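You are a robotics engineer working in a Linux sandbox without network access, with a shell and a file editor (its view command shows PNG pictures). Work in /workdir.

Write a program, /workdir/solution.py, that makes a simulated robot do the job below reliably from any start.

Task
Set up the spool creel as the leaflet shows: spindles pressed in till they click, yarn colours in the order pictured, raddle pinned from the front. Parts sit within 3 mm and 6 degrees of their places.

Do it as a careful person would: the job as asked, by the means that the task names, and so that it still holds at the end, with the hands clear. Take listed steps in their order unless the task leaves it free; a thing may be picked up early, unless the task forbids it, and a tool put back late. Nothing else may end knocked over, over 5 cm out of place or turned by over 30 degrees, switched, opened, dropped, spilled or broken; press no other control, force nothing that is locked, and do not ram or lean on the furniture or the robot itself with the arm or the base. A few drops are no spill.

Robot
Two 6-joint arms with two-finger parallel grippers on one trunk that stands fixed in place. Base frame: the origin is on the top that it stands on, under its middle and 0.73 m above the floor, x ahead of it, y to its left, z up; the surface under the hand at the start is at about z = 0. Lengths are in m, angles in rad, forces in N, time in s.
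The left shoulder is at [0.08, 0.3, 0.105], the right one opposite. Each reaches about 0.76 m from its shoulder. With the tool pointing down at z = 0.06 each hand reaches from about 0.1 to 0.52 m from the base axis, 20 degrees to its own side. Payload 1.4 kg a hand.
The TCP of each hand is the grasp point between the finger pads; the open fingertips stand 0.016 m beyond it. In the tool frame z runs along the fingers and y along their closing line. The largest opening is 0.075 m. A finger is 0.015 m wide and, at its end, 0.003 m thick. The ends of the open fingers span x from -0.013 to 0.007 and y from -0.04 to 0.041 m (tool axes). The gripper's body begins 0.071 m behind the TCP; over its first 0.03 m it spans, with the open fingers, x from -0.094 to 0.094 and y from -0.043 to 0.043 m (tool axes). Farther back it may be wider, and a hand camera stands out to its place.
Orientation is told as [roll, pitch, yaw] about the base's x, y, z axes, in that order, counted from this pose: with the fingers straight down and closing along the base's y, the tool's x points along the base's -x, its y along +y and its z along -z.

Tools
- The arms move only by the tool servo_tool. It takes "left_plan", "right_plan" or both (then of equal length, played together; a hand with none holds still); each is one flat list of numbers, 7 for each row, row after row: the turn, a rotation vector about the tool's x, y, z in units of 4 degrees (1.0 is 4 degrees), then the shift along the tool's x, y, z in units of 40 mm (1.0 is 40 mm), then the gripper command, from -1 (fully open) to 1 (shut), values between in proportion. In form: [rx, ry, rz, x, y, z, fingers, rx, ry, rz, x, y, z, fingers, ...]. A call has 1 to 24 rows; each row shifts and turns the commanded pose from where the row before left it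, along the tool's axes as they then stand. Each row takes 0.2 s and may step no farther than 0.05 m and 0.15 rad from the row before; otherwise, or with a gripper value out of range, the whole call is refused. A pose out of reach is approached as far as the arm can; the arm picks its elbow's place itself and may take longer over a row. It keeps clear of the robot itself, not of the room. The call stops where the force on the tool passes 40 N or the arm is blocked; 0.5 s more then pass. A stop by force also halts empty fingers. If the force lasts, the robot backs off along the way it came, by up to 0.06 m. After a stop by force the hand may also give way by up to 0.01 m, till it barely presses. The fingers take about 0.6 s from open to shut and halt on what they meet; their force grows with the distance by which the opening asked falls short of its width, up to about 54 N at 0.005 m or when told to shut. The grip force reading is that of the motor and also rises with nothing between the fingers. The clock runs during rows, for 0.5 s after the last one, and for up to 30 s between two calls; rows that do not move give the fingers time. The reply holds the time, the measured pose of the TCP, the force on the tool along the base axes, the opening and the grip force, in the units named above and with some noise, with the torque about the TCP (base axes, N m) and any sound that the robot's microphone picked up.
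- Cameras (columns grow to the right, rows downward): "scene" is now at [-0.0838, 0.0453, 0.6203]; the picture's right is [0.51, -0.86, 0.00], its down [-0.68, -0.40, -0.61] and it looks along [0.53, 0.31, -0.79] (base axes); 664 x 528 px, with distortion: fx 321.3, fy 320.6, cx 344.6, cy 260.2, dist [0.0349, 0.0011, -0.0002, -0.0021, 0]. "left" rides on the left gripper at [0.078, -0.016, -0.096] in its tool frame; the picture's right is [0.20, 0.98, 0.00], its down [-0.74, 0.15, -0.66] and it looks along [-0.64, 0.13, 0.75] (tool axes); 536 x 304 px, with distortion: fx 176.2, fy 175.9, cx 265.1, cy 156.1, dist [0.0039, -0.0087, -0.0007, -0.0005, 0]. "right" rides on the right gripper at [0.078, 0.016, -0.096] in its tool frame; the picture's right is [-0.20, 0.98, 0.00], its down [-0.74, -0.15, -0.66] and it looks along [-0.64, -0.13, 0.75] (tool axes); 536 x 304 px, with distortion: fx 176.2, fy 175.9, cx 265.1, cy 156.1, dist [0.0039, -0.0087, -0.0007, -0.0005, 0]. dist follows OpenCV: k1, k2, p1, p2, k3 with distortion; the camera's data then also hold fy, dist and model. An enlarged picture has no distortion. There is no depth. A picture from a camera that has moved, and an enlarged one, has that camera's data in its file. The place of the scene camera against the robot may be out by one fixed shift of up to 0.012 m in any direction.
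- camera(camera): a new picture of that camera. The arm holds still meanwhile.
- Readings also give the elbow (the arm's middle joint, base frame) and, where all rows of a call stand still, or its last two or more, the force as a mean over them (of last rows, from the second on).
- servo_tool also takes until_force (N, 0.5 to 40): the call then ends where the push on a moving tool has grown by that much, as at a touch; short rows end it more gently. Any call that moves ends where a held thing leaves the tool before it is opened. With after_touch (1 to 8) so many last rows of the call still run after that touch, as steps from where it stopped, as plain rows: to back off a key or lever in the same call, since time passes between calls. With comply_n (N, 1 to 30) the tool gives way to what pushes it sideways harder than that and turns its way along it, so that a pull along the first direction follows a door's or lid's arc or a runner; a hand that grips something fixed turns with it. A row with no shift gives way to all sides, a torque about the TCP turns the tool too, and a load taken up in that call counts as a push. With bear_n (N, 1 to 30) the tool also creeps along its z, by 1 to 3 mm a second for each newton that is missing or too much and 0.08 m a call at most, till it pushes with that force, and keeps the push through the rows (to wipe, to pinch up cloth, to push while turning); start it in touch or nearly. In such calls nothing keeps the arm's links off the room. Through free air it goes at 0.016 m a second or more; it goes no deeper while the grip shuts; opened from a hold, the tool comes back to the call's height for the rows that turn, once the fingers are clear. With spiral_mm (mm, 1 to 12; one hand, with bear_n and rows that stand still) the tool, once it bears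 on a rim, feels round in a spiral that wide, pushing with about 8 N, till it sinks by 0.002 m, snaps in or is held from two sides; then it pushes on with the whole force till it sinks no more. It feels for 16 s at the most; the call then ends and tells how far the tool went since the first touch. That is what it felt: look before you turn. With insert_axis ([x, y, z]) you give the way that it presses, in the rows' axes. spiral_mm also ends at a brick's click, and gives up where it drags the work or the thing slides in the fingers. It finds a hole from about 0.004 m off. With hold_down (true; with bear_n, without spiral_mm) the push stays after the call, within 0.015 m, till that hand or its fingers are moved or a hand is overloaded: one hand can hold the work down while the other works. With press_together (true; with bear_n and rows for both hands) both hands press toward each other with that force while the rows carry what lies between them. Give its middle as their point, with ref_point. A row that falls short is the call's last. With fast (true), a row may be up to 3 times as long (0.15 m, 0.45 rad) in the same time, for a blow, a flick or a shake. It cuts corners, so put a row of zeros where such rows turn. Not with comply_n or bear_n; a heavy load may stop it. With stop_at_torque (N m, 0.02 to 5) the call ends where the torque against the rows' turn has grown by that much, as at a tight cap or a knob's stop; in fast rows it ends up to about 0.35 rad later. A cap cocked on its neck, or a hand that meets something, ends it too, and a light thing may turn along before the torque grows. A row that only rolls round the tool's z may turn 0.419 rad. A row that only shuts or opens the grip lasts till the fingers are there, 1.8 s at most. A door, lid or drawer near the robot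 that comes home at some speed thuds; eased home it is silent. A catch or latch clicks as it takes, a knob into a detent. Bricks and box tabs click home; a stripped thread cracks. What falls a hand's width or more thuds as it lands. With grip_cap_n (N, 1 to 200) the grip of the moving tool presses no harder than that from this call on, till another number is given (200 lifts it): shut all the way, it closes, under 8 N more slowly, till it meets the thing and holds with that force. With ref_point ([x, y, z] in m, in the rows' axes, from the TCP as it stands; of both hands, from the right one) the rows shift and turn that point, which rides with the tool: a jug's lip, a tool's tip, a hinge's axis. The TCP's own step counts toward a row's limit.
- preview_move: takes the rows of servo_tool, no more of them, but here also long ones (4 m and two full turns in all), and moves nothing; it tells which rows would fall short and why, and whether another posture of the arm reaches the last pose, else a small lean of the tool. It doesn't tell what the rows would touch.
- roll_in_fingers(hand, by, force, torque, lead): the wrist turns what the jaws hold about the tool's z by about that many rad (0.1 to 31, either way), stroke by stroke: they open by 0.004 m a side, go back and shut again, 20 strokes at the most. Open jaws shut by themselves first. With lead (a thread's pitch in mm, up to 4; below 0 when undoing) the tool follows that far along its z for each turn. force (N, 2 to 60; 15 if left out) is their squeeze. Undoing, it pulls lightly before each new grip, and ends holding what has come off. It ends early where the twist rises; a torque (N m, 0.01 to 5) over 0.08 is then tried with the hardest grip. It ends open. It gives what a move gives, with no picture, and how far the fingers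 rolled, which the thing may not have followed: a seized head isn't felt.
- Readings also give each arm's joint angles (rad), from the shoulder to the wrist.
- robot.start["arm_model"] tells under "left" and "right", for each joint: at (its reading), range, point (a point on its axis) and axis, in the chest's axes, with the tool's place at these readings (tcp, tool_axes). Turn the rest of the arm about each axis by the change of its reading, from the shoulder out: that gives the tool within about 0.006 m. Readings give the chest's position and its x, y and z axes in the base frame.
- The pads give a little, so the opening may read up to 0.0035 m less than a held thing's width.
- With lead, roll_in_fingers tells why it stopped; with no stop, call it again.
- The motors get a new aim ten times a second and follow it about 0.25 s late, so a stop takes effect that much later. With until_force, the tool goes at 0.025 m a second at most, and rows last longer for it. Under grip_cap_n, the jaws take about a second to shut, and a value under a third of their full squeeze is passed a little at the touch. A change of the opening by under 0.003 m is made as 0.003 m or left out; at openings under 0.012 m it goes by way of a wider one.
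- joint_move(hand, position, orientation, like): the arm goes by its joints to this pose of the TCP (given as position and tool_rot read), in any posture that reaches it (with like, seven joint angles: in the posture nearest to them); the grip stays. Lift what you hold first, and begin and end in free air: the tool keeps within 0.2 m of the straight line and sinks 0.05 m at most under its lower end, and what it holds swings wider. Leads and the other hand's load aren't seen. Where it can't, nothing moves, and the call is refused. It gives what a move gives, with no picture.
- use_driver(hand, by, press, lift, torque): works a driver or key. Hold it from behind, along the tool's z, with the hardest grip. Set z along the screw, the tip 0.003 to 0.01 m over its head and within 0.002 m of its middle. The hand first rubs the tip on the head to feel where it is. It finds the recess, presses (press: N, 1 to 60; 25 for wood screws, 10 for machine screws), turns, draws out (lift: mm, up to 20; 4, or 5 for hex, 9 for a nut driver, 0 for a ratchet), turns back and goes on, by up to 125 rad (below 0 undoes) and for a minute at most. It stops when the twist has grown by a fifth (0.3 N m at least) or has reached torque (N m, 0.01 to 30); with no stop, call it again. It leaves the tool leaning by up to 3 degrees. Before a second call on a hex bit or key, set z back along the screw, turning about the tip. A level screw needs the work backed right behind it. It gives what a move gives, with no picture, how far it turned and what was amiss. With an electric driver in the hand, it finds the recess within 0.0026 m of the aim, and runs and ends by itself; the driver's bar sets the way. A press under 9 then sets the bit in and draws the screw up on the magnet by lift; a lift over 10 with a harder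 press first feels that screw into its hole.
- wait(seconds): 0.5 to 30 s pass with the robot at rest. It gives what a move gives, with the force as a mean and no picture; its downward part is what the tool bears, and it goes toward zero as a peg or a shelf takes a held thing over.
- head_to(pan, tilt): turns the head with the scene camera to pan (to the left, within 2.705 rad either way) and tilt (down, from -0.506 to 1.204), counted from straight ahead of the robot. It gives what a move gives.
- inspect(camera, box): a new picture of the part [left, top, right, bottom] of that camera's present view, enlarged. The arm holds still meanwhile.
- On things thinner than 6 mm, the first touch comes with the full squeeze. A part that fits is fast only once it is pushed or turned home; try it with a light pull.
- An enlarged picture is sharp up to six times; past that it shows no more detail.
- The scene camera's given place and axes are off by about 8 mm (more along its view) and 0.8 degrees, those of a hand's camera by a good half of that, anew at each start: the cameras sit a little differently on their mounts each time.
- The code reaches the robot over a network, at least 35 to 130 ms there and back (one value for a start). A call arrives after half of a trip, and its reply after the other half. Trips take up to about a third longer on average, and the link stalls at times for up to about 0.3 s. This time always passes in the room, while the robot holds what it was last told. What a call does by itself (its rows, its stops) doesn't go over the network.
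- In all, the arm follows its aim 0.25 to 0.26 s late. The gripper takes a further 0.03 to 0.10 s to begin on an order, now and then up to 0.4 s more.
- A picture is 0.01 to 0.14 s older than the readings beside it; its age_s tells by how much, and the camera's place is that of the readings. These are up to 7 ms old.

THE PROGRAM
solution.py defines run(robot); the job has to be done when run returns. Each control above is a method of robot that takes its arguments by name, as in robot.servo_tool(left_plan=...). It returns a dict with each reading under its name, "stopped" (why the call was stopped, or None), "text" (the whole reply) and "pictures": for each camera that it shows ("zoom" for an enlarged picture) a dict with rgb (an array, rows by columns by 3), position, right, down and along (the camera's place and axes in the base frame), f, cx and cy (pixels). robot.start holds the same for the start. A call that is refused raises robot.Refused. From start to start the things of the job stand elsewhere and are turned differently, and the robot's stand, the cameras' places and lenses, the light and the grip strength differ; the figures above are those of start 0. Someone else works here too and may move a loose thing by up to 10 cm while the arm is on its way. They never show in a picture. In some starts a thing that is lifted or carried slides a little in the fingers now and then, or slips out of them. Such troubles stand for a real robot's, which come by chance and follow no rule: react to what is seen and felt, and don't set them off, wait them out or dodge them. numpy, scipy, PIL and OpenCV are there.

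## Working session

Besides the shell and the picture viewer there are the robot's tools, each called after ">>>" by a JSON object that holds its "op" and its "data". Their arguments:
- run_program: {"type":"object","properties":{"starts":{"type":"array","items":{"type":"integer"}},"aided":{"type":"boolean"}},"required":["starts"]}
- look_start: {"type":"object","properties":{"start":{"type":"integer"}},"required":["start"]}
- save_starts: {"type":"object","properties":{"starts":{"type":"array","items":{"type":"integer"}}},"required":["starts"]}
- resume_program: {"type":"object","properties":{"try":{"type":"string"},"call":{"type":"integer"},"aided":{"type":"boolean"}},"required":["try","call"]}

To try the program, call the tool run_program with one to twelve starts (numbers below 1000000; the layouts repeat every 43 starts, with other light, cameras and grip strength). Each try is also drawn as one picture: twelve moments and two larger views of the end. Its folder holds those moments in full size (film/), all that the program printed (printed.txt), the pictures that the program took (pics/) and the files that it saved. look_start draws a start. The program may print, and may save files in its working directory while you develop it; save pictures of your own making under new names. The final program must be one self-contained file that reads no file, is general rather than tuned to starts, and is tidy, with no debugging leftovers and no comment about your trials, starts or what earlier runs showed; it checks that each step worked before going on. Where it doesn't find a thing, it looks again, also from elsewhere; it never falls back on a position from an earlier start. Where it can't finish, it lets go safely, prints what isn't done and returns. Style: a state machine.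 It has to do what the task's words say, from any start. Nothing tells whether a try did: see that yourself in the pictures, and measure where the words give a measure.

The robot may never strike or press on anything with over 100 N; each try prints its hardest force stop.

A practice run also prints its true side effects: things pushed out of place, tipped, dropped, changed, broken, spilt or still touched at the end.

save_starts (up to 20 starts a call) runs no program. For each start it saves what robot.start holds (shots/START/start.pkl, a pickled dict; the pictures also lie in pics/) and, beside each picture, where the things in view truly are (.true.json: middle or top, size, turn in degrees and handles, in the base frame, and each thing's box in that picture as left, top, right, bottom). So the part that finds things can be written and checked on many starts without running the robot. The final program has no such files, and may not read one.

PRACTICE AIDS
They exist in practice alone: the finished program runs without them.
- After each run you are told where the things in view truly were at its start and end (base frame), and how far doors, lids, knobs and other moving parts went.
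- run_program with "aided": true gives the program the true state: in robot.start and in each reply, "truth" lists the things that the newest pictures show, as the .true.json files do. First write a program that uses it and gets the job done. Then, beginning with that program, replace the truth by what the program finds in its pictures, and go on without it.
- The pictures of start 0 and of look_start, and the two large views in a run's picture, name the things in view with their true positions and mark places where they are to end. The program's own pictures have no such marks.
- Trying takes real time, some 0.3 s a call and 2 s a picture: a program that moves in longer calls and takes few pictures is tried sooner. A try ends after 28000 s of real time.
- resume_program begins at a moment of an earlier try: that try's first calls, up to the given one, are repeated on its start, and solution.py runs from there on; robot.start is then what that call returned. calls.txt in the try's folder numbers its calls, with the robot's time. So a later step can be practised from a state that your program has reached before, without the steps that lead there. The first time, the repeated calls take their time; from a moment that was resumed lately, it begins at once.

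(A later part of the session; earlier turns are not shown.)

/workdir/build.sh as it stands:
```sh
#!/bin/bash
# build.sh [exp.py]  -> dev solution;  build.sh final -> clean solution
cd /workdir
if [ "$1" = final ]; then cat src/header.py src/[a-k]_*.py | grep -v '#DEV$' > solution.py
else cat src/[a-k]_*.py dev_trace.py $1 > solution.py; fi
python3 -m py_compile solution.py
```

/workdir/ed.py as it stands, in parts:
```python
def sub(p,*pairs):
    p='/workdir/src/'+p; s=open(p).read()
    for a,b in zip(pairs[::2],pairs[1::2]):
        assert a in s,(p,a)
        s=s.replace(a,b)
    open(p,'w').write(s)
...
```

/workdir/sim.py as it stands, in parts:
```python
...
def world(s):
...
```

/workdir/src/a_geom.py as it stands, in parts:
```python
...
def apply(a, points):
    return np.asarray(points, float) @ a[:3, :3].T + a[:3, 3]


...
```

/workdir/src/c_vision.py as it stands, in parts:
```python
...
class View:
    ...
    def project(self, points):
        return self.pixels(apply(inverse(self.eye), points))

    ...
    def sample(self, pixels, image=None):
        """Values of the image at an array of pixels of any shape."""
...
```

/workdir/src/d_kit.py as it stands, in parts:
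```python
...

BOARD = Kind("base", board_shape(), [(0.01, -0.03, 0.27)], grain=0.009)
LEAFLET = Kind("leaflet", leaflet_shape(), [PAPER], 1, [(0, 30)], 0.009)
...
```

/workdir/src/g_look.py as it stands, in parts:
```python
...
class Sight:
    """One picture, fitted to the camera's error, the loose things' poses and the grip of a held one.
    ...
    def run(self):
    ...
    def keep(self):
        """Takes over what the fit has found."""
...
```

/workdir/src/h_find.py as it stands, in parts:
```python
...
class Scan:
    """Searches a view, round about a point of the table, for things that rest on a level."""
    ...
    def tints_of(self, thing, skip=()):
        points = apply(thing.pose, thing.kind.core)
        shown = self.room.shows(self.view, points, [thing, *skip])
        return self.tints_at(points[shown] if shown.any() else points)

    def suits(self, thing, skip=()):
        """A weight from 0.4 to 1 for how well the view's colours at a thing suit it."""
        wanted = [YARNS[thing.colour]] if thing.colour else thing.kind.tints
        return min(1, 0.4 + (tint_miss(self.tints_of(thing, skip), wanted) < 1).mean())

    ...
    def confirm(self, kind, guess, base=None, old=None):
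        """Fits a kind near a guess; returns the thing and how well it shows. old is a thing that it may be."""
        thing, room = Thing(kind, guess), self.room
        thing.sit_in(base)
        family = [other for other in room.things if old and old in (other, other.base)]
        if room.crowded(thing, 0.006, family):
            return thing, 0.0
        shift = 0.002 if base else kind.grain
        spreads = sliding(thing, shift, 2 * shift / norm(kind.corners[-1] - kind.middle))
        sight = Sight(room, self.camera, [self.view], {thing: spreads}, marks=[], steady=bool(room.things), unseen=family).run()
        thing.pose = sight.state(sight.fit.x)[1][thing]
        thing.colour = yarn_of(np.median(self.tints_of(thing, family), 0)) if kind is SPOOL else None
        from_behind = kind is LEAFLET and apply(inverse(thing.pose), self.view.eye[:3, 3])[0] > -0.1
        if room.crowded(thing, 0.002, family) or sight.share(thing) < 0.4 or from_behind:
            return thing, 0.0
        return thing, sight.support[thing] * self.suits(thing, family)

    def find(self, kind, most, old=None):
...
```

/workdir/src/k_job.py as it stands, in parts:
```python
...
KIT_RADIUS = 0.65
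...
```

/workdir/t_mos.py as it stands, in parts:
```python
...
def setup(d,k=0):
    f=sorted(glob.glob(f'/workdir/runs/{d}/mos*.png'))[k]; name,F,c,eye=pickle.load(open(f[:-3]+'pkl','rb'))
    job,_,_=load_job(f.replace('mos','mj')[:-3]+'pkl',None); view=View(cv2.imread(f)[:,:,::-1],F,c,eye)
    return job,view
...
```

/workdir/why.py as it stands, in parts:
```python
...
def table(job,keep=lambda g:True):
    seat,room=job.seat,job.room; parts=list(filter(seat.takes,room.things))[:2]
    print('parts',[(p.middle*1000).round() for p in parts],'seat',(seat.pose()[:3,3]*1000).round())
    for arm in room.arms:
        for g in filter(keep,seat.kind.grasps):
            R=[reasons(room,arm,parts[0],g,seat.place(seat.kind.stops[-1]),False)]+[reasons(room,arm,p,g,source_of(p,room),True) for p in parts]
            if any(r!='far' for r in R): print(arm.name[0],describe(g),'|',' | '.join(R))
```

```bash
cd /workdir; cat > /tmp/d2.py <<'E'
import sys
sys.argv=['x']
__name__='m'
exec(open('/workdir/t_mos.py').read())
rows=collections.defaultdict(list)
for d in open('/tmp/dirs.txt').read().split():
    job,view=setup(d); w=job.shop; s=int(d.split('start')[1])
    B,T=world(s%43); w.room.things[:]=T
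    sg=Sight(w.room,w.head,[view],marks=[t for t in T if t.kind is not LEAFLET and t.colour not in('pink','purple')]).run(); sg.keep()
    sc=Scan(w.room,w.head,view,(0.3,0),0.8); sc2=Scan(w.room,w.head,view,B[:3,3],KIT_RADIUS)
    out=[]
    for t in T:
        if sg.support.get(t,0)>0.6 or t.kind is LEAFLET:
            x=(sc if t.kind is BOARD else sc2).tints_of(t); m=np.median(x,0); rows[t.name].append(np.r_[m,(sc if t.kind is BOARD else sc2).suits(t),sg.support.get(t,0)])
    b=rows['base'][-1]
    print(d,sc.table.round(),sc2.table.round(),'board',b, np.median(view.sample(view.project(apply(B,BOARD.core))),0).round(),'racks',[np.round(r[3:],2) for r in rows['spindle rack'][-2:]])
for k,v in rows.items():
    v=np.array(v); print('%-14s n=%d'%(k,len(v)),'min',v.min(0),'med',np.median(v,0),'max',v.max(0))
E
python3 /tmp/d2.py
```

```text
048_start8 [201. 155.  96.] [201. 155.  96.] board [-0.08  0.07  0.25  0.82  0.9 ] [248. 208. 138.] racks [array([1.  , 0.83], dtype=float32), array([1.  , 0.94], dtype=float32)]
048_start16 [112. 101.  66.] [109.  98.  65.] board [-0.03 -0.01  0.41  1.    0.91] [168. 157. 103.] racks [array([1.  , 0.84], dtype=float32), array([1.  , 0.76], dtype=float32)]
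047_start21 [166. 124.  75.] [169. 128.  77.] board [-0.01 -0.01  0.34  1.    0.93] [233. 176. 106.] racks [array([1.  , 0.83], dtype=float32), array([1.  , 0.96], dtype=float32)]
047_start27 [194. 152.  93.] [193. 151.  92.] board [-0.04  0.04  0.27  1.    0.94] [251. 205. 131.] racks [array([1.  , 0.85], dtype=float32), array([1.  , 0.87], dtype=float32)]
043_start43 [162. 131.  85.] [168. 136.  91.] board [-0.03  0.02  0.33  1.    0.88] [225. 187. 125.] racks [array([1.  , 0.85], dtype=float32), array([1.  , 0.93], dtype=float32)]
046_start44 [187. 144.  90.] [188. 145.  91.] board [-0.04  0.04  0.29  1.    0.9 ] [247. 197. 130.] racks [array([1.  , 0.79], dtype=float32), array([1. , 0.9], dtype=float32)]
047_start46 [170. 129.  76.] [171. 129.  77.] board [-0.   -0.01  0.3   1.    0.87] [231. 176. 103.] racks [array([1.  , 0.76], dtype=float32), array([1.  , 0.73], dtype=float32)]
047_start49 [191. 149.  93.] [192. 150.  95.] board [-0.04  0.04  0.28  1.    0.93] [249. 203. 132.] racks [array([1.  , 0.82], dtype=float32), array([1.  , 0.91], dtype=float32)]
043_start52 [159. 124.  80.] [158. 123.  80.] board [ 0.01 -0.03  0.22  1.    0.83] [200. 155.  97.] racks [array([1.  , 0.78], dtype=float32), array([1.  , 0.68], dtype=float32)]
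047_start54 [183. 136.  85.] [184. 137.  85.] board [-0.   -0.    0.26  1.    0.79] [240. 179. 111.] racks [array([1.  , 0.77], dtype=float32), array([1. , 0.8], dtype=float32)]
043_start56 [178. 139.  90.] [178. 139.  90.] board [ 0.   -0.02  0.25  1.    0.92] [230. 179. 114.] racks [array([1.  , 0.84], dtype=float32), array([1.  , 0.71], dtype=float32)]
043_start57 [184. 142.  89.] [192. 148.  95.] board [-0.06  0.05  0.33  1.    0.95] [251. 205. 137.] racks [array([1.  , 0.96], dtype=float32), array([1.  , 0.96], dtype=float32)]
043_start60 [185. 141.  87.] [183. 140.  87.] board [-0.05  0.02  0.32  1.    0.85] [251. 201. 126.] racks [array([1.  , 0.82], dtype=float32), array([1.  , 0.65], dtype=float32)]
043_start65 [180. 133.  78.] [183. 135.  79.] board [-0.01 -0.01  0.26  1.    0.89] [235. 174. 102.] racks [array([1.  , 0.86], dtype=float32), array([1.  , 0.86], dtype=float32)]
043_start66 [157. 125.  77.] [159. 128.  78.] board [ 0.02 -0.02  0.28  1.    0.88] [211. 165.  99.] racks [array([1.  , 0.85], dtype=float32), array([1. , 0.8], dtype=float32)]
043_start67 [190. 142.  87.] [194. 146.  90.] board [-0.04  0.03  0.29  1.    0.9 ] [250. 195. 123.] racks [array([1.  , 0.79], dtype=float32), array([1.  , 0.93], dtype=float32)]
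043_start73 [200. 152.  91.] [205. 157.  95.] board [-0.09  0.07  0.28  0.72  0.92] [253. 213. 138.] racks [array([1.  , 0.84], dtype=float32), array([1.  , 0.96], dtype=float32)]
043_start74 [168. 131.  84.] [170. 132.  85.] board [-0.02  0.03  0.29  1.    0.83] [222. 178. 118.] racks [array([1.  , 0.78], dtype=float32), array([1.  , 0.93], dtype=float32)]
047_start78 [163. 132.  85.] [165. 134.  86.] board [ 0.01 -0.01  0.28  1.    0.94] [220. 175. 112.] racks [array([1.  , 0.72], dtype=float32), array([1.  , 0.69], dtype=float32)]
047_start86 [206. 152.  90.] [214. 158.  95.] board [-0.15  0.09  0.28  0.43  0.94] [254. 219. 143.] racks [array([1.  , 0.97], dtype=float32), array([1.  , 0.95], dtype=float32)]
046_start98 [142. 112.  70.] [142. 113.  72.] board [-0.   -0.02  0.3   1.    0.9 ] [194. 151.  94.] racks [array([1.  , 0.79], dtype=float32), array([1.  , 0.76], dtype=float32)]
046_start126 [196. 144.  84.] [198. 147.  85.] board [-0.01 -0.01  0.25  1.    0.86] [252. 185. 106.] racks [array([1.  , 0.85], dtype=float32), array([1.  , 0.81], dtype=float32)]
base           n=22 min [-0.15 -0.03  0.22  0.43  0.79] med [-0.03  0.01  0.28  1.    0.9 ] max [0.02 0.09 0.41 1.   0.95]
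spindle rack   n=44 min [-0.18  0.16 -0.1   1.    0.65] med [-0.12  0.19  0.08  1.    0.83] max [-0.09  0.21  0.34  1.    0.97]
post holder    n=22 min [-0.18  0.18  0.17  1.    0.79] med [-0.13  0.2   0.24  1.    0.89] max [-0.12  0.23  0.47  1.    0.97]
pin block      n=22 min [-0.19  0.15  0.11  1.    0.71] med [-0.13  0.2   0.22  1.    0.85] max [-0.09  0.22  0.47  1.    0.9 ]
raddle rests   n=22 min [-0.15  0.04 -0.91  0.87  0.67] med [-0.06  0.12 -0.27  1.    0.82] max [ 0.01  0.17 -0.    1.    0.85]
spindle        n=130 min [-0.3   0.09 -1.06  0.98  0.61] med [-0.16  0.33 -0.94  1.    0.83] max [-0.    0.43 -0.11  1.    0.94]
pin            n=44 min [ 0.66  0.28 -0.35  1.    0.69] med [ 0.7   0.32 -0.26  1.    0.8 ] max [0.75 0.36 0.01 1.   0.88]
blue spool     n=22 min [-0.63  0.93 -1.41  1.    0.75] med [-0.49  1.02 -1.12  1.    0.86] max [-0.4   1.08 -0.6   1.    0.91]
orange spool   n=18 min [ 0.22 -0.68 -0.45  0.67  0.67] med [ 0.34 -0.52  0.06  1.    0.76] max [ 0.49 -0.24  0.38  1.    0.85]
cream spool    n=22 min [-0.23  0.17 -0.18  1.    0.63] med [-0.13  0.24  0.07  1.    0.75] max [-0.07  0.31  0.44  1.    0.83]
green spool    n=13 min [-0.54 -0.38 -0.86  1.    0.71] med [-0.45 -0.27 -0.46  1.    0.82] max [-0.32 -0.2  -0.07  1.    0.9 ]
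yellow spool   n=22 min [ 0.   -1.01 -0.37  0.85  0.61] med [ 0.09 -0.8  -0.04  1.    0.74] max [ 0.23 -0.59  0.27  1.    0.85]
red spool      n=22 min [ 0.94  0.32 -1.12  1.    0.78] med [ 1.05  0.47 -0.85  1.    0.84] max [ 1.21  0.56 -0.43  1.    0.89]
post           n=44 min [ 0.12 -0.23 -0.96  0.97  0.66] med [ 0.21 -0.12 -0.57  1.    0.82] max [ 0.29  0.08 -0.14  1.    0.93]
raddle         n=19 min [-0.12  0.04 -0.16  1.    0.62] med [-0.08  0.11  0.1   1.    0.68] max [-0.04  0.15  0.4   1.    0.75]
leaflet        n=22 min [-0.29  0.36  0.28  1.    0.  ] med [-0.23  0.39  0.39  1.    0.  ] max [-0.21  0.44  0.75  1.    0.  ]
```

```bash
cd /workdir; cp -r src src_bak4; PYTHONPATH=. python3 - <<'E'
from ed import *
sub('d_kit.py','[(0.01, -0.03, 0.27)], grain=0.009)','[(0, -0.02, 0.28), (-0.08, 0.05, 0.28), (-0.17, 0.1, 0.25)], grain=0.009)')
sub('h_find.py','''        return thing, sight.support[thing] * self.suits(thing, family)
''','''        rating = sight.support[thing] * self.suits(thing, family)
        return thing, rating + (0.1 * self.filled_slots(thing) if rating > 0.45 and not old else 0)

    def filled_slots(self, fixture):
        """How many of a fixture's slots show their parts, which speaks for it."""
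        self.room.things.append(fixture)
        count = sum(self.confirm(part, fixture.pose @ slot, fixture)[1] > 0.55 for part, slot in fixture.slots)
        self.room.things.remove(fixture)
        return count
''')
E
./build.sh; (python3 t_mos.py $(head -11 /tmp/dirs.txt) > /tmp/a.txt 2>&1 &) ; python3 t_mos.py $(tail -11 /tmp/dirs.txt) > /tmp/b.txt 2>&1 & cat src/f_plan.py; cat src/i_seat.py
```

```text
# ----------------------------------------------------------------------------------------------
# Planning: how to hold a part, and ways that keep clear of everything
# ----------------------------------------------------------------------------------------------

FAR = 0.03
STANDOFF = 0.05
SLACK = 0.018
EASY = 3.8
MAST = Shape().box((-0.07, -0.08, 0), (0.05, 0.08, 0.075)).rod((-0.008, 0), 2, 0, 0.55, 0.042)
TUCKED = np.array([0, -0.25, 0.05, 1.3, 0, 0])

Place = collections.namedtuple("Place", "pose way seat")
Way = collections.namedtuple("Way", "cost risk clear vias")
Hold = collections.namedtuple("Hold", "arm grasp cost tool")
Route = collections.namedtuple("Route", "cost part hold stopover")


class Room:
    """Everything that an arm has to keep clear of."""

    def __init__(self, arms):
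        self.arms, self.things, self.clutter = arms, [], None
        self.random = np.random.default_rng(0)

    def shows(self, view, points, skip=()):
        """Tells for each point whether the view has it in plain sight."""
        local = apply(inverse(view.eye), points)
        shown = (local[:, 2] > 0.02) & view.inside(view.pixels(local))
        solids = [(thing.kind.shape, thing.pose) for thing in self.things if thing not in skip]
        for arm in self.arms:
            own = norm(arm.eye()[:3, 3] - view.eye[:3, 3]) < 0.03
            solids += zip([*LINKS[:-1], gripper_shape(arm.opening) if own else LINKS[-1]], arm.links())
        for shape, placed in solids:
            back = inverse(placed)
            shown[shown] = shape.first_hit(apply(back, view.eye[:3, 3]), apply(back, points[shown]), 0.002) > 1
        return shown

    def of(self, kind):
        return [thing for thing in self.things if thing.kind is kind]

    def crowded(self, thing, depth, skip=()):
        """Tells whether a thing would reach that deep into another one."""
        points = apply(thing.pose, thing.kind.core)
        return any(np.sort(other.kind.shape.distance(apply(inverse(other.pose), points)))[4] < -depth
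                   for other in self.things if other not in (thing, thing.base, *skip))

    def space_round(self, fixture):
        """Least distance of a fixture from the other things on the table."""
        points = apply(fixture.pose, fixture.kind.balls[:, :3])
        others = [thing for thing in self.things if fixture not in (thing, thing.base)]
        return min([thing.kind.shape.distance(apply(inverse(thing.pose), points)).min() for thing in others]
                   + [self.clutter.distance(points).min()])

    def clearance(self, arm, q, opening, load=None, skip=(), seats=()):
        """Least distance of the arm from anything, for each row of q. load is a kind and its grip.

        Things in skip are left out, and the load may touch its seats and the table that they are on.
        The other arm is parked: only one arm at a time leaves its parking place.
        """
        links = arm.links(q)
        sets = [(5, finger_balls(opening)), (5, arm.balls)]
        if load:
            sets.append((5, np.c_[apply(load[1], load[0].balls[:, :3]), load[0].balls[:, 3:]]))
        sets += list(LINK_BALLS.items())
        points = np.concatenate([balls[:, :3] @ links[:, k, :3, :3].transpose(0, 2, 1) + links[:, k, None, :3, 3] for k, balls in sets], 1)
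        radii = np.concatenate([balls[:, 3] for _, balls in sets])
        ends = np.cumsum([len(balls) for _, balls in sets])
        own = np.ones(len(radii), bool)
        own[ends[1]:ends[2]] = not load
        least = np.minimum(np.where(own | (not seats), points[..., 2] - radii, FAR).min(1), FAR)

        wrist_out = ((links[:, 4, :3, 3] - links[:, 0, :3, 3]) * links[:, 0, :3, 0]).sum(1)
        least = np.minimum(least, wrist_out - 0.02)
        hand, read = np.vstack([balls for k, balls in sets if k == 5]), link_poses(q)
        guarded = hand[:, :3] @ read[:, 5, :3, :3].transpose(0, 2, 1) + read[:, 5, None, :3, 3]
        for other in self.arms:
            beside = guarded + arm.stand[:3, 3] - other.stand[:3, 3]
            if np.abs(beside[..., 1]).min() < 0.3:
                distances = guard_distance(beside, read if other is arm else link_poses(other.parked[None]))
                least = np.minimum(least, (distances - hand[:, 3:].sum(1)).min(1))

        others = [(thing.kind.shape, thing.pose, thing in seats) for thing in self.things if thing not in skip]
        others += [(shape, link, False) for other in self.arms if other is not arm for shape, link in zip(LINKS, other.links(other.parked))]
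        flat, count = points.reshape(-1, 3), len(radii)
        for shape, placed, seat in others + [(MAST, np.eye(4), False)]:
            corners = apply(placed, shape.corners())
            near = np.arange(len(flat))
            for axis in (1, 0, 2):
                values, reach = flat[near, axis], radii[near % count] + FAR
                near = near[(values > corners[:, axis].min() - reach) & (values < corners[:, axis].max() + reach)]
            near = near[own[near % count]] if seat else near
            if len(near):
                np.minimum.at(least, near // count, shape.distance(apply(inverse(placed), flat[near])) - radii[near % count])
        if self.clutter:
            least = np.minimum(least, (self.clutter.distance(flat).reshape(-1, count) - radii).min(1).clip(0.004))
        return least

    def holds(self, arm, part, grasp, place, grip, opening):
        """Tool poses that hold the part at a place, one for each turn that looks alike, and their costs.

        Without a grip the part is still to be grasped, and a reserve is kept for how it may come to sit.
        """
        grip, reserve = (inverse(grasp.tool), 1) if grip is None else (grip, 0)
        tools = place.pose @ part.kind.turns @ inverse(grip)
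        backed = np.stack([tools @ pose(-EZ * STANDOFF * share) for share in (0, 0.3, 0.6, 1)], 1)
        lifted = np.stack([tools + pose(place.way * share) - np.eye(4) for share in (0, 0.3, 0.6, 1)], 1)
        q = arm.joints(np.concatenate([backed, lifted], 1))
        room = joint_room(q).min(1)
        costs = np.full(len(tools), np.inf)
        good = (room > 0.01 + 0.03 * reserve) & (np.nan_to_num(q[..., 2], nan=-9).min(1) > -1.2 + 0.15 * reserve) \
            & (np.abs(np.diff(q[:, :4], axis=1)).max((1, 2)) < 0.7 - 0.2 * reserve)
        if good.any():
            empty = self.clearance(arm, q[good, :4].reshape(-1, 6), opening, skip=[part])
            laden = self.clearance(arm, q[good, 4:].reshape(-1, 6), grasp.width, (part.kind, grip), [part], place.seat)
            clear = np.minimum(empty, laden).reshape(-1, 4).min(1)
            at = q[good, 0]
            costs[good] = np.where(clear > -0.0005 + 0.002 * reserve, 0.012 / (clear.clip(0) + 0.001), np.inf) + 0.06 / room[good].clip(0, 0.3) \
                + 0.15 * at[:, 5] ** 2 + 0.4 * at[:, 4] ** 2 + 0.5 * np.minimum(at[:, 2] + 0.3, 0) ** 2
        return tools, costs

    def hold(self, arm, part, grasp, place, picking=False, grip=None):
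        """The best way to hold the part at a place with a grasp; its cost is infinite if there is none."""
        tools, costs = self.holds(arm, part, grasp, place, grip, grasp.width + (SLACK if picking else part.kind.release))
        return Hold(arm, grasp, costs.min(), tools[costs.argmin()])

    def best_push(self, part, pushes, place):
        """The best of some poses of the shut fingers on a part at a place."""
        holds = [self.hold(arm, part, push, place) for arm in self.arms for push in pushes]
        return min(holds, key=lambda hold: hold.cost + hold.grasp.cost + 0.4 * np.nan_to_num(norm(hold.arm.joints(hold.tool) - hold.arm.q)))

    def least_cost(self, kind, hold_by):
        """What the best grasp of a kind costs, where hold_by(arm, grasp) gives the hold."""
        least = 20
        for grasp, arm in itertools.product(sorted(kind.grasps, key=lambda grasp: grasp.cost), self.arms):
            if least > max(EASY, grasp.cost + 1):
                least = min(least, grasp.cost + hold_by(arm, grasp).cost)
        return least

    def hold_to_slide(self, spool, shift):
        """The best hold on a seated spool for sliding the base. The wrist bears the less, the more the fingers point that way."""
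        board, found = spool.base, []
        start = board.pose
        for share in (0, 0.5, 1):
            board.pose = shifted(start, share * shift)
            found.append([Hold(arm, grasp, cost, tool) for arm in self.arms for grasp in spool.kind.grasps for tool, cost in
                          zip(*self.holds(arm, spool, grasp, Place(spool.pose, 0 * EZ, self.things), None, grasp.width + SLACK))])
        board.pose = start
        holds = [along[0]._replace(cost=max(hold.cost for hold in along) + 6 * norm(np.cross(along[0].tool[:3, 2], unit(shift)))) for along in zip(*found)]
        return min(holds, key=lambda hold: hold.cost)

    def hold_over(self, arm, part, grasp, place, grip=None):
        """The best way to put the part down at a place. A slim one may be let go just over it, to keep the fingers off the table."""
        for drop in (0, 0.007, 0.014) if part.kind in (PIN, SPINDLE) else (0,):
            hold = self.hold(arm, part, grasp, place._replace(pose=shifted(place.pose, EZ * drop)), True, grip)
            if hold.cost < np.inf:
                break
        return hold._replace(cost=hold.cost + 60 * drop)

    def side_views(self, arm, thing):
        """Joint angles at which the hand's camera has a thing in view from its side, the nearest first."""
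        q = self.viewpoints(arm, thing.middle, 0.2)
        slant = unit((arm.tool(q) @ arm.seat())[:, :3, 3] - thing.middle) @ thing.pose[:3, 2]
        q = q[(slant > -0.1) & (slant < 0.75)]
        return q[np.argsort(norm(q - arm.q, 1))]

    def viewpoints(self, arm, target, distance):
        """Joint angles at which the hand's camera has a point in plain view, the handiest first."""
        seat = arm.seat()
        ahead = seat[:3, 3] + distance * unit(np.array([-0.4, -0.3 * np.sign(seat[1, 3]), 1]))
        outward = np.arctan2(*(target - arm.stand[:3, 3])[1::-1])
        tools = np.array([pose(target, turn(EZ * (outward + yaw * DEG)) @ turn(-EY * tilt * DEG) @ DOWN) @ pose(-ahead)
                          for yaw in range(-120, 121, 20) for tilt in range(-45, 61, 15)])
        q = arm.joints(tools)
        q = q[(joint_room(q) > 0.1) & (tools[:, 2, 3] > (0.18 if arm.held else 0.13))]
        q = q[self.clearance(arm, q, arm.opening, arm.load, [arm.held]) > 0.02] if len(q) else q
        return q[np.argsort(0.3 * q[:, 5] ** 2 + q[:, 4] ** 2 + 0.1 / joint_room(q).clip(0, 0.4))]

    @staticmethod
    def raised(arm, q, height):
        """Joint angles with the tool so much higher, leaning outward as far as it needs to."""
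        tool = shifted(arm.tool(q), EZ * height)
        across = np.array([np.sin(q[0]), -np.cos(q[0]), 0])
        found = arm.joints(np.array([nudged(tool, np.r_[0, 0, 0, across * lean]) for lean in np.arange(0, 1.2, 0.1)]))
        return next((row for row in found if joint_room(row) > 0.04), q)

    def way(self, arm, goal, opening):
        """Joint angles to pass through so as to reach the goal, or None."""
        start, load, skip = arm.q, arm.load, [arm.held]
        ends = np.array([start, goal])
        end_room, end_at = self.clearance(arm, ends, opening, load, skip), arm.tool(ends)[:, :3, 3]
        lowest = np.vstack([apply(arm.grip, arm.held.kind.corners) if load else np.zeros((0, 3)), [EZ * FINGERTIP]])

        def heights(q):
            tools = arm.tool(q)
            return (lowest @ tools[:, 2, :3].T + tools[:, 2, 3]).min(0)

        def judge(vias):
            legs = list(itertools.pairwise([start, *vias, goal]))
            lengths = [np.abs((b - a) * (0.5, 0.5, 0.4, 0.25, 0.2, 0.15)).sum() for a, b in legs]
            q = np.vstack([np.linspace(a, b, int(length / 0.025) + 3) for (a, b), length in zip(legs, lengths)])
            away, clear = arm.tool(q)[:, None, :3, 3] - end_at, self.clearance(arm, q, opening, load, skip)
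            short, too_short = (np.maximum(np.minimum(most, (end_room + growth * norm(away, -1)).min(1) - 0.003) - clear, 0)
                                for most, growth in ((0.022, 0.2), (0.013, 0.06)))
            low = np.minimum(0.1, (heights(ends) + norm(away[..., :2], -1)).min(1) - 0.01) - heights(q)
            risk = 8 * max(low.max(), 0) + 30 * short.sum() + 5 * too_short.any()
            return Way(sum(lengths) + 0.1 * len(vias) + risk, risk, not too_short.any(), vias)

        def tucked(q):
            return np.r_[q[0], TUCKED[1:]]

        ups = [[self.raised(arm, q, height) for height in (0.05, 0.1, 0.15)] for q in ends]
        choices = [[q] for q in ups[0] + ups[1]] + [[a, b] for a in ups[0] for b in ups[1]]
        choices += [[ups[0][k], tucked(start), tucked(goal), ups[1][k]] for k in (0, 1)]
        choices += [[ups[0][1], tucked((start + goal) / 2), ups[1][1]]]
        ways = [judge([])]
        if ways[0].cost > 0.3:
            ways += map(judge, choices)
        for attempt in range(300):
            ways.sort(key=lambda way: way.cost)
            if ways[0].clear and ways[0].risk < 0.15 + 0.02 * attempt:
                return [*ways[0].vias, goal]
            vias = np.array([start, *ways[self.random.integers(min(4, len(ways)))].vias, goal])
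            if len(vias) == 2 or (len(vias) < 7 and self.random.random() < 0.3):
                k = self.random.integers(1, len(vias))
                vias = np.insert(vias, k, self.raised(arm, (vias[k - 1] + vias[k]) / 2, self.random.uniform(0, 0.08)), 0)
            else:
                vias += self.random.normal(0, self.random.choice((0.05, 0.2)), vias.shape) * (self.random.random((len(vias), 1)) < 0.5)
            ways.append(judge(list(np.clip(vias[1:-1], JOINT_LOW + 0.1, JOINT_HIGH - 0.05))))
        return None


# ----------------------------------------------------------------------------------------------
# Where the parts go
# ----------------------------------------------------------------------------------------------

class Seat:
    """A place on the base for a part. under lists the seats of the parts that it goes onto."""

    def __init__(self, name, kind, room, spot, under=(), colour=None):
        self.name, self.kind, self.room, self.spot, self.under, self.colour = name, kind, room, spot, under, colour
        self.board, self.spin, self.setbacks = room.of(BOARD)[0], np.eye(4), 0

    @property
    def part(self):
        """The part that is in it, home or not, or None."""
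        return next((part for part in self.room.of(self.kind)
                     if part.base is self.board and norm((part.local - self.spot)[:3, 3]) < 0.035), None)

    @property
    def done(self):
        return self.part is not None and self.part.home

    def takes(self, part):
        if self.part:
            return part is self.part
        return part.kind is self.kind and part.colour == self.colour and part.base is not self.board

    def loose(self):
        """The seated parts that it goes onto, with how far they may be from where they were seen last."""
        return {seat.part: np.array([0.0002] * 3 + [0.008, 0.008, 0 if seat.kind.round else 0.01]) for seat in self.under[:1] if self.kind is not RADDLE}

    def pose(self):
        """The part's pose at home, moved over to the spindle's tip or the post's hole as they truly stand."""
        home = self.board.pose @ self.spot @ self.spin
        if self.kind is SPOOL:
            return shifted(home, (apply(self.under[0].part.pose, EZ * 0.106) - apply(home, EZ * 0.08)) * (1, 1, 0))
        if self.kind is PIN:
            return shifted(home, apply(self.under[0].part.pose, EZ * POST_EYE) - apply(home, EZ * 0.02))
        return home

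    def place(self, stop):
        """Where the part is let go, so far short of home."""
        home = self.pose()
        return Place(home @ pose(EZ * stop), home[:3, 2] * (self.kind.mouths[0] + 0.012 - stop), [self.board] + [seat.part for seat in self.under])

    def hold(self, arm, part, grasp, grip=None):
        """The best way to bring a part here with a grasp, and the stop at which it is let go."""
        for rank, stop in enumerate(self.kind.stops):
            hold = self.room.hold(arm, part, grasp, self.place(stop), grip=grip)
            if hold.cost < np.inf:
                break
        return hold._replace(cost=hold.cost + 5 * rank), stop


def seats_as_pictured(room, colours):
    """The seats for each step of the leaflet; within a step, those farthest from the robot come first."""
    holes = np.argsort(-HOLES[:, 0], kind="stable")
    spindles = [Seat(f"spindle {k + 1}", SPINDLE, room, pose((*HOLES[k], 0.01))) for k in holes]
    spools = [Seat(f"{colours[k]} spool", SPOOL, room, pose((*HOLES[k], 0.036)), [under], colours[k]) for k, under in zip(holes, spindles)]
    posts = [Seat(f"{side} post", POST, room, pose((*at, 0.008))) for side, at in zip(("left", "right"), SOCKETS)]
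    raddle = Seat("raddle", RADDLE, room, pose((SOCKETS[0, 0], 0, 0.061)), posts)
    pins = [Seat(f"{side} pin", PIN, room, post.spot @ pose((0.02, 0, POST_EYE), turn(-EY * np.pi / 2)), [post, raddle])
            for side, post in zip(("left", "right"), posts)]
    return [spindles, spools, posts, [raddle], pins]


def source_of(part, room):
    """The place that a part is taken from: out of a fixture along its own z, else straight up."""
    if part.base and part.base.kind is BLOCK:
        return Place(part.pose, part.pose[:3, 2] * (depth_in_block(part) + 0.006), room.things)
    return Place(part.pose, part.pose[:3, 2] * (part.kind.mouths[0] + 0.01) if part.base else EZ * 0.027, room.things)


def depth_in_block(pin):
    return pin.local[0, 3] - BLOCK.shape.low[0]


def pushed_out(pin):
    """A pin's pose when its tip is about flush with the back of its block."""
    return pin.pose @ pose(EZ * (pin.local[0, 3] - BLOCK.shape.high[0] - 0.001))


def behind(pin, room):
    """The place at which the fingers end that push a pin out, short of the block."""
    return Place(pushed_out(pin) @ pose(-EZ * 0.003), -pin.pose[:3, 2] * 0.016, room.things)


def stopovers(part, room):
    """Free places on the table where a part can be put down to be taken anew, the best first."""
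    kind, grid, found = part.kind, table_grid((0.3, 0), 0.8, 0.01), []
    points = grid.reshape(-1, 3) + EZ * 0.01
    free = np.min([thing.kind.shape.distance(apply(inverse(thing.pose), points)) for thing in room.things if thing is not part]
                  + [norm(points - arm.stand[:3, 3], 1) - 0.08 for arm in room.arms]
                  + [room.clutter.bare_round(points), MAST.distance(points) - 0.03, points[:, 0] - 0.03], 0).reshape(grid.shape[:2])
    spots = grid[::3, ::3].reshape(-1, 3)
    handy = -0.4 * np.min([np.abs(norm(spots - arm.stand[:3, 3], 1) - 0.33) for arm in room.arms], 0) - 0.1 * norm(spots - part.middle, 1)
    for rest in kind.rests:
        for yaw in range(0, 360 // len(kind.turns) if rest[2, 2] > 0.9 else 360, 30):
            placed = flat_pose(0, 0, yaw * DEG) @ shifted(rest, -apply(rest, kind.middle) * (1, 1, 0))
            outline = np.unique(np.round(apply(placed, kind.balls[:, :3])[:, :2] / 0.01).astype(int), axis=0)
            space = np.min([np.roll(free, -cell, (0, 1))[::3, ::3].ravel() for cell in outline], 0)
            merit = np.where(space > 0.03, np.minimum(space, 0.09) + handy, -np.inf)
            for _ in range(4):
                k = merit.argmax()
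                found.append((merit[k], Place(shifted(placed, spots[k]), EZ * 0.027, [part])))
                merit[norm(spots - spots[k], 1) < 0.15] = -np.inf
    return [place for merit, place in sorted(found, key=lambda entry: -entry[0]) if merit > -np.inf]


def cheapest_route(seat, parts):
    """The best part, arm and grasp for a seat, with a stopover on the table if no grasp suits both ends."""
    room, best = seat.room, Route(np.inf, parts[0], None, None)
    ways = [(arm, grasp, grasp.cost + 0.4 * arm.is_parked + arm.trouble[seat, k])
            for arm in room.arms for k, grasp in enumerate(seat.kind.grasps)]
    endings = [(cost + seat.hold(arm, parts[0], grasp)[0].cost, arm, grasp) for arm, grasp, cost in ways]
    endings = sorted((ending for ending in endings if ending[0] < np.inf), key=lambda ending: ending[0])
    for (cost, arm, grasp), part in itertools.product(endings, parts):
        if cost + 0.6 < best.cost:
            hold = room.hold(arm, part, grasp, source_of(part, room), True)
            if cost + hold.cost < best.cost:
                best = Route(cost + hold.cost, part, hold, None)
    for part in parts[:2] if best.cost > 9 and endings else ():
        starts = [(cost, room.hold(arm, part, grasp, source_of(part, room), True)) for arm, grasp, cost in ways]
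        starts = sorted(((cost + hold.cost, hold) for cost, hold in starts if hold.cost < np.inf), key=lambda start: start[0])[:6]
        for place in stopovers(part, room) if starts else ():
            first, hold = min(((cost + room.hold_over(hold.arm, part, hold.grasp, place).cost, hold) for cost, hold in starts), key=lambda start: start[0])
            if first + endings[0][0] < best.cost:
                second = min(cost + room.hold(arm, part, grasp, place, True).cost for cost, arm, grasp in endings[:12])
                if first + second < best.cost:
                    best = Route(first + second, part, hold, place)
    return best
```

```bash
cd /workdir; cat why.py; cat sim.py; cat sim2.sh simall.sh
```

```text
__name__='x'; exec(open('/workdir/sim.py').read())
def until(s,name,state='plan'):
    """job at the first time it gets to that state for that seat; earlier seats are filled by fiat"""
    global S; S=s; r=Robot(s); job=r.job=Job(r); job.survey(); job.steps=seats_as_pictured(job.room,job.shop.colours)
    for a in job.room.arms: a.calibrated=True
    for seat in job.seats:
        if seat.name==name: job.seat=seat; return job
        p=min(filter(seat.takes,job.room.things),key=lambda p:norm(p.middle-seat.pose()[:3,3])-p.pose[2,2]); p.sit_in(job.shop.board); p.pose=seat.pose(); p.home=True
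def culprit(room,arm,q,opening,load=None,skip=(),seats=()):
    q=np.atleast_2d(q); base=room.clearance(arm,q,opening,load,skip,seats).min()
    free=room.clearance(arm,q,opening,load,room.things,seats).min()
    if free<=base+1e-6: return 'table/self %.1f'%(base*1000)
    return '%s %.1f'%(min((t for t in room.things if t not in skip),key=lambda t:room.clearance(arm,q,opening,load,[u for u in room.things if u is not t],seats).min()).name,base*1000)
def reasons(room,arm,part,grasp,place,picking):
    grip=inverse(grasp.tool); opening=grasp.width+(SLACK if picking else part.kind.release)
    tools=place.pose@part.kind.turns@inverse(grip); out=[]
    for tool in tools:
        q=arm.joints(np.array([tool@pose(-EZ*STANDOFF*s) for s in(0,.3,.6,1)]+[shifted(tool,place.way*s) for s in (0,.3,.6,1)]))
        if joint_room(q).min()<0.04:
            m=np.minimum(q-JOINT_LOW,JOINT_HIGH-q); out.append((-1+joint_room(q).min(),'far' if np.isnan(q).any() else 'j%d %.2f'%(m.min(0).argmin(),m.min()))); continue
        a=room.clearance(arm,q[:4],opening,skip=[part]).min(); b=room.clearance(arm,q[4:],grasp.width,(part.kind,grip),[part],place.seat).min()
        out.append((min(a,b),culprit(room,arm,q[:4],opening,skip=[part]) if a<b else 'laden '+culprit(room,arm,q[4:],grasp.width,(part.kind,grip),[part],place.seat)))
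    return max(out)[1]
def table(job,keep=lambda g:True):
    seat,room=job.seat,job.room; parts=list(filter(seat.takes,room.things))[:2]
    print('parts',[(p.middle*1000).round() for p in parts],'seat',(seat.pose()[:3,3]*1000).round())
    for arm in room.arms:
        for g in filter(keep,seat.kind.grasps):
            R=[reasons(room,arm,parts[0],g,seat.place(seat.kind.stops[-1]),False)]+[reasons(room,arm,p,g,source_of(p,room),True) for p in parts]
            if any(r!='far' for r in R): print(arm.name[0],describe(g),'|',' | '.join(R))
"""Kinematic stand-in with perfect sight, for the planner and the state machine: python3 sim.py S... [-v] [-k spindles,spools]"""
import sys,os,io,contextlib
os.makedirs(f'/tmp/sim{os.getpid()}',exist_ok=True); os.chdir(f'/tmp/sim{os.getpid()}'); exec(open('/workdir/solution.py').read()); exec(open('/workdir/stub.py').read())
LOG=[]; PUSHES=[]
def note(*a):
    if '-v' in sys.argv: print(*a,file=sys.stderr)
    if a[0]=='CHOOSE': LOG.append('%s:%s%s/%s%s'%(a[1].replace('spindle ','s').replace(' spool','').replace('left ','L').replace('right ','R'),a[2][0],a[3].split()[1],a[4][5:],a[5]))
    if a[0]=='SETBACK': LOG.append('!(%s: %s)'%(a[1],a[2]))
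    if a[0]=="PUSH": LOG.append("push:%s%s/%s"%(a[2][0],a[3].split()[1],a[4][5:]))
save_job=lambda *a: None; trace_sight=lambda *a: None
class Robot:
    class Refused(Exception): pass
    def __init__(r,s): r.start=pickle.load(open(f'/workdir/shots/{s}/start.pkl','rb')); r.now={k:v for k,v in r.start.items() if k not in('pictures','arm_model')}; r.now['stopped']=None; r.now['text']=''; r.rows=0
    def servo_tool(r,**kw):
        for side in('left','right'):
            if side+'_plan' in kw:
                rows=np.array(kw[side+'_plan']).reshape(-1,7); assert len(rows)<=24 and np.abs(rows[:,6]).max()<=1; r.rows+=len(rows)+2.5
                p=np.array(r.now[side+'_position']); R=Rotation.from_euler('xyz',r.now[side+'_tool_rot']).as_matrix()@DOWN
                for w in rows: p=p+R@w[3:6]*.04; R=R@turn(np.radians(w[:3]*4))
                r.now[side+'_position']=list(p); r.now[side+'_tool_rot']=list(Rotation.from_matrix(R@DOWN).as_euler('xyz'))
                w=(1-rows[-1,6])*.0375; r.now[side+'_opening']=w if w>0 else WIDTH[0]-0.001
        return dict(r.now)
WIDTH=[0]; _co=Hand.close_on
def close_on(h,p,t,w): WIDTH[0]=w; return _co(h,p,t,w)
Hand.close_on=close_on
Arm.STICKING=Arm.STICKING*0+1e-9
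def _press(s,*a): s.clicked=s.held.kind is SPINDLE
_real_press=Arm.press
def press(s,goal,point,direction,most):
    q=s.q; _real_press(s,goal,point,direction,most); s.play([q]*8); s.clicked=s.held.kind is SPINDLE
Arm.press=press
Camera.picture=lambda s,*a: View(np.zeros((4,4,3),np.uint8),s.f,s.centre,s.eye())
Camera.mosaic=Camera.picture
def srun(s):
    s.support=collections.defaultdict(lambda:1.0,{t:1.0 for t in s.things}); s.count=collections.defaultdict(lambda:100,{t:100 for t in s.things}); s.close_support=s.support; s.fit=type('F',(),{'x':np.zeros(s.used.sum())}); return s
Sight.run=srun; Sight.keep=lambda s: None; Sight.agrees=lambda s: True; Arm.fit_fingers=lambda s,v: True; Sight.share=lambda s,t:1
class NoClutter:
    def bare_round(c,p): return np.minimum(c.distance(p),np.minimum(0.75-p[:,0],0.7-norm(p[:,:2]-c.B[:2,3],1)))
    def distance(c,p): return np.minimum(norm(p-c.B[:3,3]-(0.03,-0.64,0.0),1),norm(p-c.B[:3,3]-(0.13,-0.64,0.0),1))-0.11
def lying(k,x,y,yaw): r=POST.rests[k]; return Thing(POST,pose((x,y,0),turn(EZ*yaw*DEG))@shifted(r,-apply(r,POST.middle)*(1,1,0)))
def world(s):
    B,T=true_things(s); T.append(Thing(LEAFLET,LEAF.get(s,B@flat_pose(0.2,0)@LEAFLET.rests[0])))
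    def spool(c,p): T.append(Thing(SPOOL,p)); T[-1].colour=c
    spool('purple',B@flat_pose(-.075,.32)); spool('pink',B@flat_pose(.015,.395))
    if s in(15,17,37): spool('orange',B@flat_pose(-.149,.243))
    T+={2:[lying(1,.331,.01,L2)],15:[lying(2,.318,-.083,94)],36:[lying(2,.141,.039,-54)],7:[Thing(POST,flat_pose(.166,.361,36*DEG))],32:[Thing(POST,flat_pose(*P32))]}.get(s,[])
    for t in T:
        for b in T:
            if any(k is t.kind and norm((b.pose@p)[:3,3]-t.pose[:3,3])<0.003 for k,p in b.kind.slots): t.sit_in(b)
    return B,T
LEAF={**pickle.load(open('/workdir/leaf0.pkl','rb')),**pickle.load(open('/workdir/leaf1.pkl','rb'))}; L2=25; P32=(.192,.37,176*DEG)
def find_board(w):
    B,T=world(S); w.room.things+=T; w.board=T[0]; w.first_place=T[0].middle; w.colours=['blue','orange','cream','green','yellow','red']; w.room.clutter=NoClutter(); w.room.clutter.B=B; return True
Scan.__init__=lambda *a: None; Scan.suits=lambda *a: 1; Workshop.find_board=find_board; Workshop.review=lambda *a: None
if __name__=='__main__':
  for S in [int(a) for a in sys.argv[1:] if a[0]!='-']:
    LOG.clear(); r=Robot(S); t0=time.time(); job=r.job=Job(r); out=io.StringIO()
    with contextlib.redirect_stdout(out): job.run(job.survey)
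    bad=[l for l in LOG if '!' in l or 'via' in l or float(l.split('/')[1])>6] if '-a' not in sys.argv else LOG
    print(S,'%.0fs'%(time.time()-t0),'sim%.0f'%(r.rows*.2),out.getvalue().splitlines()[-1][:60],' '.join(k+('x%d'%n if n>1 else '') for k,n in collections.Counter(bad).items()),flush=True)
#!/bin/bash
cd /workdir; F=$1; shift; L=${@:-$(seq 0 42)}; echo $L | tr ' ' '\n' | OMP_NUM_THREADS=1 xargs -P2 -n3 python3 sim2.py $F 2>&1 | sort -n | cut -c1-200
#!/bin/bash
cd /workdir; L=${@:-$(seq 0 42)}; echo $L | tr ' ' '\n' | OMP_NUM_THREADS=1 xargs -P2 -n4 python3 sim.py 2>&1 | sort -n > /tmp/sim.txt
grep -E "Not done|!|via|Error" /tmp/sim.txt | sed 's/no grasp gets a part to the/NG/g; s/there is no //g' | cut -c1-250; echo "ok: $(grep -c 'set up' /tmp/sim.txt)"
```

```bash
cd /workdir; cat src/b_body.py; cat /tmp/a.txt /tmp/b.txt
```

```text
# ----------------------------------------------------------------------------------------------
# The arms: kinematics and bodies. Joint angles count from the upper arm upright, the rest level.
# ----------------------------------------------------------------------------------------------

JOINT_AXES = (2, 1, 1, 1, 2, 0)
JOINT_PLACES = np.array([(0, 0, 0), (0.02, 0, 0.105), (0, 0, 0.264), (0.245, 0, 0.06), (0.074, 0, 0), (0, 0, 0)])
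JOINT_LOW = np.array([-2.58, -1.536, -1.25, -1.536, -1.536, -2.059])
JOINT_HIGH = np.array([2.58, 2.059, 1.483, 1.536, 1.536, 2.059])
FLANGE = pose((0.166, 0, -0.044), turn(EY * np.pi / 2))
WIDEST = 0.075
FINGERTIP = 0.016


def link_poses(q):
    """Poses of the six links in the arm's base frame, the last one being the tool's. q: (..., 6)."""
    q = np.asarray(q, float)
    poses = []
    for j, axis in enumerate(JOINT_AXES):
        step = np.zeros(q.shape[:-1] + (4, 4)) + pose(JOINT_PLACES[j])
        u, v = (axis + 1) % 3, (axis + 2) % 3
        step[..., u, u] = step[..., v, v] = np.cos(q[..., j])
        step[..., v, u], step[..., u, v] = np.sin(q[..., j]), -np.sin(q[..., j])
        poses.append(poses[-1] @ step if poses else step)
    poses[-1] = poses[-1] @ FLANGE
    return np.stack(poses, -3)


def tool_pose(q):
    return link_poses(q)[..., -1, :, :]


def joints_for(tools):
    """Joint angles for tool poses in the arm's base frame; not a number where out of reach."""
    wrist = tools @ inverse(FLANGE)
    x, y, z = np.moveaxis(wrist[..., :3, 3], -1, 0)
    swing = np.arctan2(y, x)
    cosine, sine = np.cos(swing)[..., None], np.sin(swing)[..., None]
    ahead = cosine * wrist[..., 0, :3] + sine * wrist[..., 1, :3]
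    aside = cosine * wrist[..., 1, :3] - sine * wrist[..., 0, :3]
    pitch = wrapped(np.arctan2(-wrist[..., 2, 0], ahead[..., 0]) - np.pi / 2) + np.pi / 2
    out = np.hypot(x, y) - JOINT_PLACES[1, 0] - JOINT_PLACES[4, 0] * np.cos(pitch)
    up = z - JOINT_PLACES[1, 2] + JOINT_PLACES[4, 0] * np.sin(pitch)
    upper, fore, span = JOINT_PLACES[2, 2], norm(JOINT_PLACES[3]), np.hypot(out, up)
    with np.errstate(invalid="ignore"):
        shoulder = np.arctan2(out, up) - np.arccos((span ** 2 + upper ** 2 - fore ** 2) / (2 * span * upper))
        elbow = np.arccos((span ** 2 - upper ** 2 - fore ** 2) / (2 * upper * fore))
    elbow = elbow - np.arctan2(JOINT_PLACES[3, 0], JOINT_PLACES[3, 2])
    return np.stack([swing, shoulder, elbow, pitch - shoulder - elbow, np.arcsin(np.clip(aside[..., 0], -1, 1)),
                     np.arctan2(-aside[..., 2], aside[..., 1])], -1)


def joint_room(q):
    """Angle left to the nearest joint limit; below zero where the pose is out of reach."""
    return np.nan_to_num(np.minimum(q - JOINT_LOW, JOINT_HIGH - q).min(-1), nan=-1.0)


def finger_section(z):
    """Thickness of a finger, and the x of its slanted edge, at a z of the tool's frame."""
    return (np.interp(z, (-0.058, -0.028, -0.008, 0.016), (0.024, 0.014, 0.007, 0.003)),
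            np.interp(z, (-0.05, -0.035, 0.016), (-0.095, -0.055, -0.008)))


def finger_balls(opening):
    """Balls (x, y, z, radius, margin) that fill both fingers. The margin counts against the guarded zones."""
    balls = []
    for z in (0.0135, 0.009, 0.004, -0.0015, -0.008, -0.016, -0.026, -0.038, -0.05):
        thickness, slant = finger_section(z)
        radius = max(thickness / 2, 0.0025)
        first, last = 0.007 - radius, slant + radius
        for x in np.linspace(first, last, int((first - last) / (1.7 * radius)) + 2):
            balls += [(x, side * (opening + thickness) / 2, z, radius, 0.007) for side in (1, -1)]
    return np.array(balls)


def hand_balls(camera):
    """Balls that fill the gripper's body and its camera."""
    body = [(x, y, -0.07, 0.018, 0.01) for x in (-0.08, -0.056, -0.031, -0.007) for y in (-0.028, 0, 0.028)]
    motor = [(-0.044, 0, z, 0.034, -0.003) for z in (-0.11, -0.14, -0.17)]
    seat = np.array(camera) + (0.005, 0, -0.016)
    return np.array(body + motor + [(*seat, 0.023, -0.005), (0.048, seat[1], -0.107, 0.012, 0), (0.02, seat[1], -0.1, 0.012, 0)])


def guard_distance(points, links):
    """Distance of rows of points from the zones round an arm's foot, shoulder and upper arm that the robot bars hands from."""
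    foot = np.abs(points) - (0.04, 0.11, 0.061)
    shoulder = points - (links[:, 0] @ (0.015, 0, 0.105, 1))[:, None, :3]
    upper = (points - links[:, 1, None, :3, 3]) @ links[:, 1, :3, :3]
    upper[..., 2] -= upper[..., 2].clip(0.02, 0.26)
    return np.minimum.reduce([norm(foot.clip(0), -1), norm(shoulder, -1) - 0.056, norm(upper, -1) - 0.046])


def gripper_shape(opening):
    """What the gripper hides from its camera."""
    shape = Shape().box((-0.094, -0.043, -0.083), (0.007, 0.043, -0.052), False)
    for side in (1, -1):
        for front, back in itertools.pairwise((0.016, 0.01, 0.003, -0.005, -0.014, -0.025, -0.038, -0.052)):
            thickness, slant = finger_section(back)
            inner, outer = sorted((side * opening / 2, side * (opening / 2 + thickness)))
            shape.box((slant, inner, back), (0.007, outer, front), False)
    return shape


def finger_edges(opening):
    """The edges of the fingers that the hand's camera sees."""
    shape = Shape()
    for side in (1, -1):
        def at(x, y, z):
            return x, side * (opening / 2 + y), z
        shape.line(at(0.007, 0.0003, 0.016), at(0.007, 0.0025, 0.016))
        shape.line(at(0.007, 0.0028, 0.014), at(0.007, 0.006, -0.004))
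        shape.line(at(0.007, 0.00715, -0.01), at(0.007, 0.0197, -0.04))
        shape.line(at(-0.0121, 0, 0.012), at(-0.0462, 0.0018, -0.028), (0, -side, 0))
    return shape


LINKS = [
    Shape().rod((0, 0), 2, 0, 0.085, 0.036).rod((0.02, 0.105), 1, -0.037, 0.037, 0.034),
    Shape().box((-0.028, -0.03, 0.02), (0.028, 0.03, 0.25)).rod((0, 0.264), 1, -0.042, 0.042, 0.036),
    Shape().box((0, -0.042, 0), (0.09, 0.042, 0.085)).box((0.09, -0.025, 0.035), (0.275, 0.025, 0.085)),
    Shape().rod((0.074, 0), 2, 0.02, 0.085, 0.032).box((0, -0.035, -0.02), (0.06, 0.035, 0.06)),
    Shape().rod((0, 0), 0, -0.035, 0.04, 0.032),
    Shape().box((-0.094, -0.043, -0.083), (0.007, 0.043, -0.05)).rod((-0.044, 0), 2, -0.175, -0.083, 0.031)
    .box((-0.05, -0.045, -0.05), (0.007, 0.045, FINGERTIP)).box((0, -0.035, -0.13), (0.102, 0.035, -0.094)),
]
LINK_BALLS = {
    1: np.array([(0, 0, z, 0.038) for z in (0.09, 0.135, 0.18, 0.225)] + [(0, 0, 0.264, 0.052)]),
    2: np.array([(0.03, 0, 0.05, 0.055)] + [(x, 0, 0.06, 0.036) for x in (0.1, 0.15, 0.2)] + [(0.245, 0, 0.06, 0.045)]),
    3: np.array([(0.04, 0, 0.045, 0.042), (0.074, 0, 0.055, 0.042)]),
}
```

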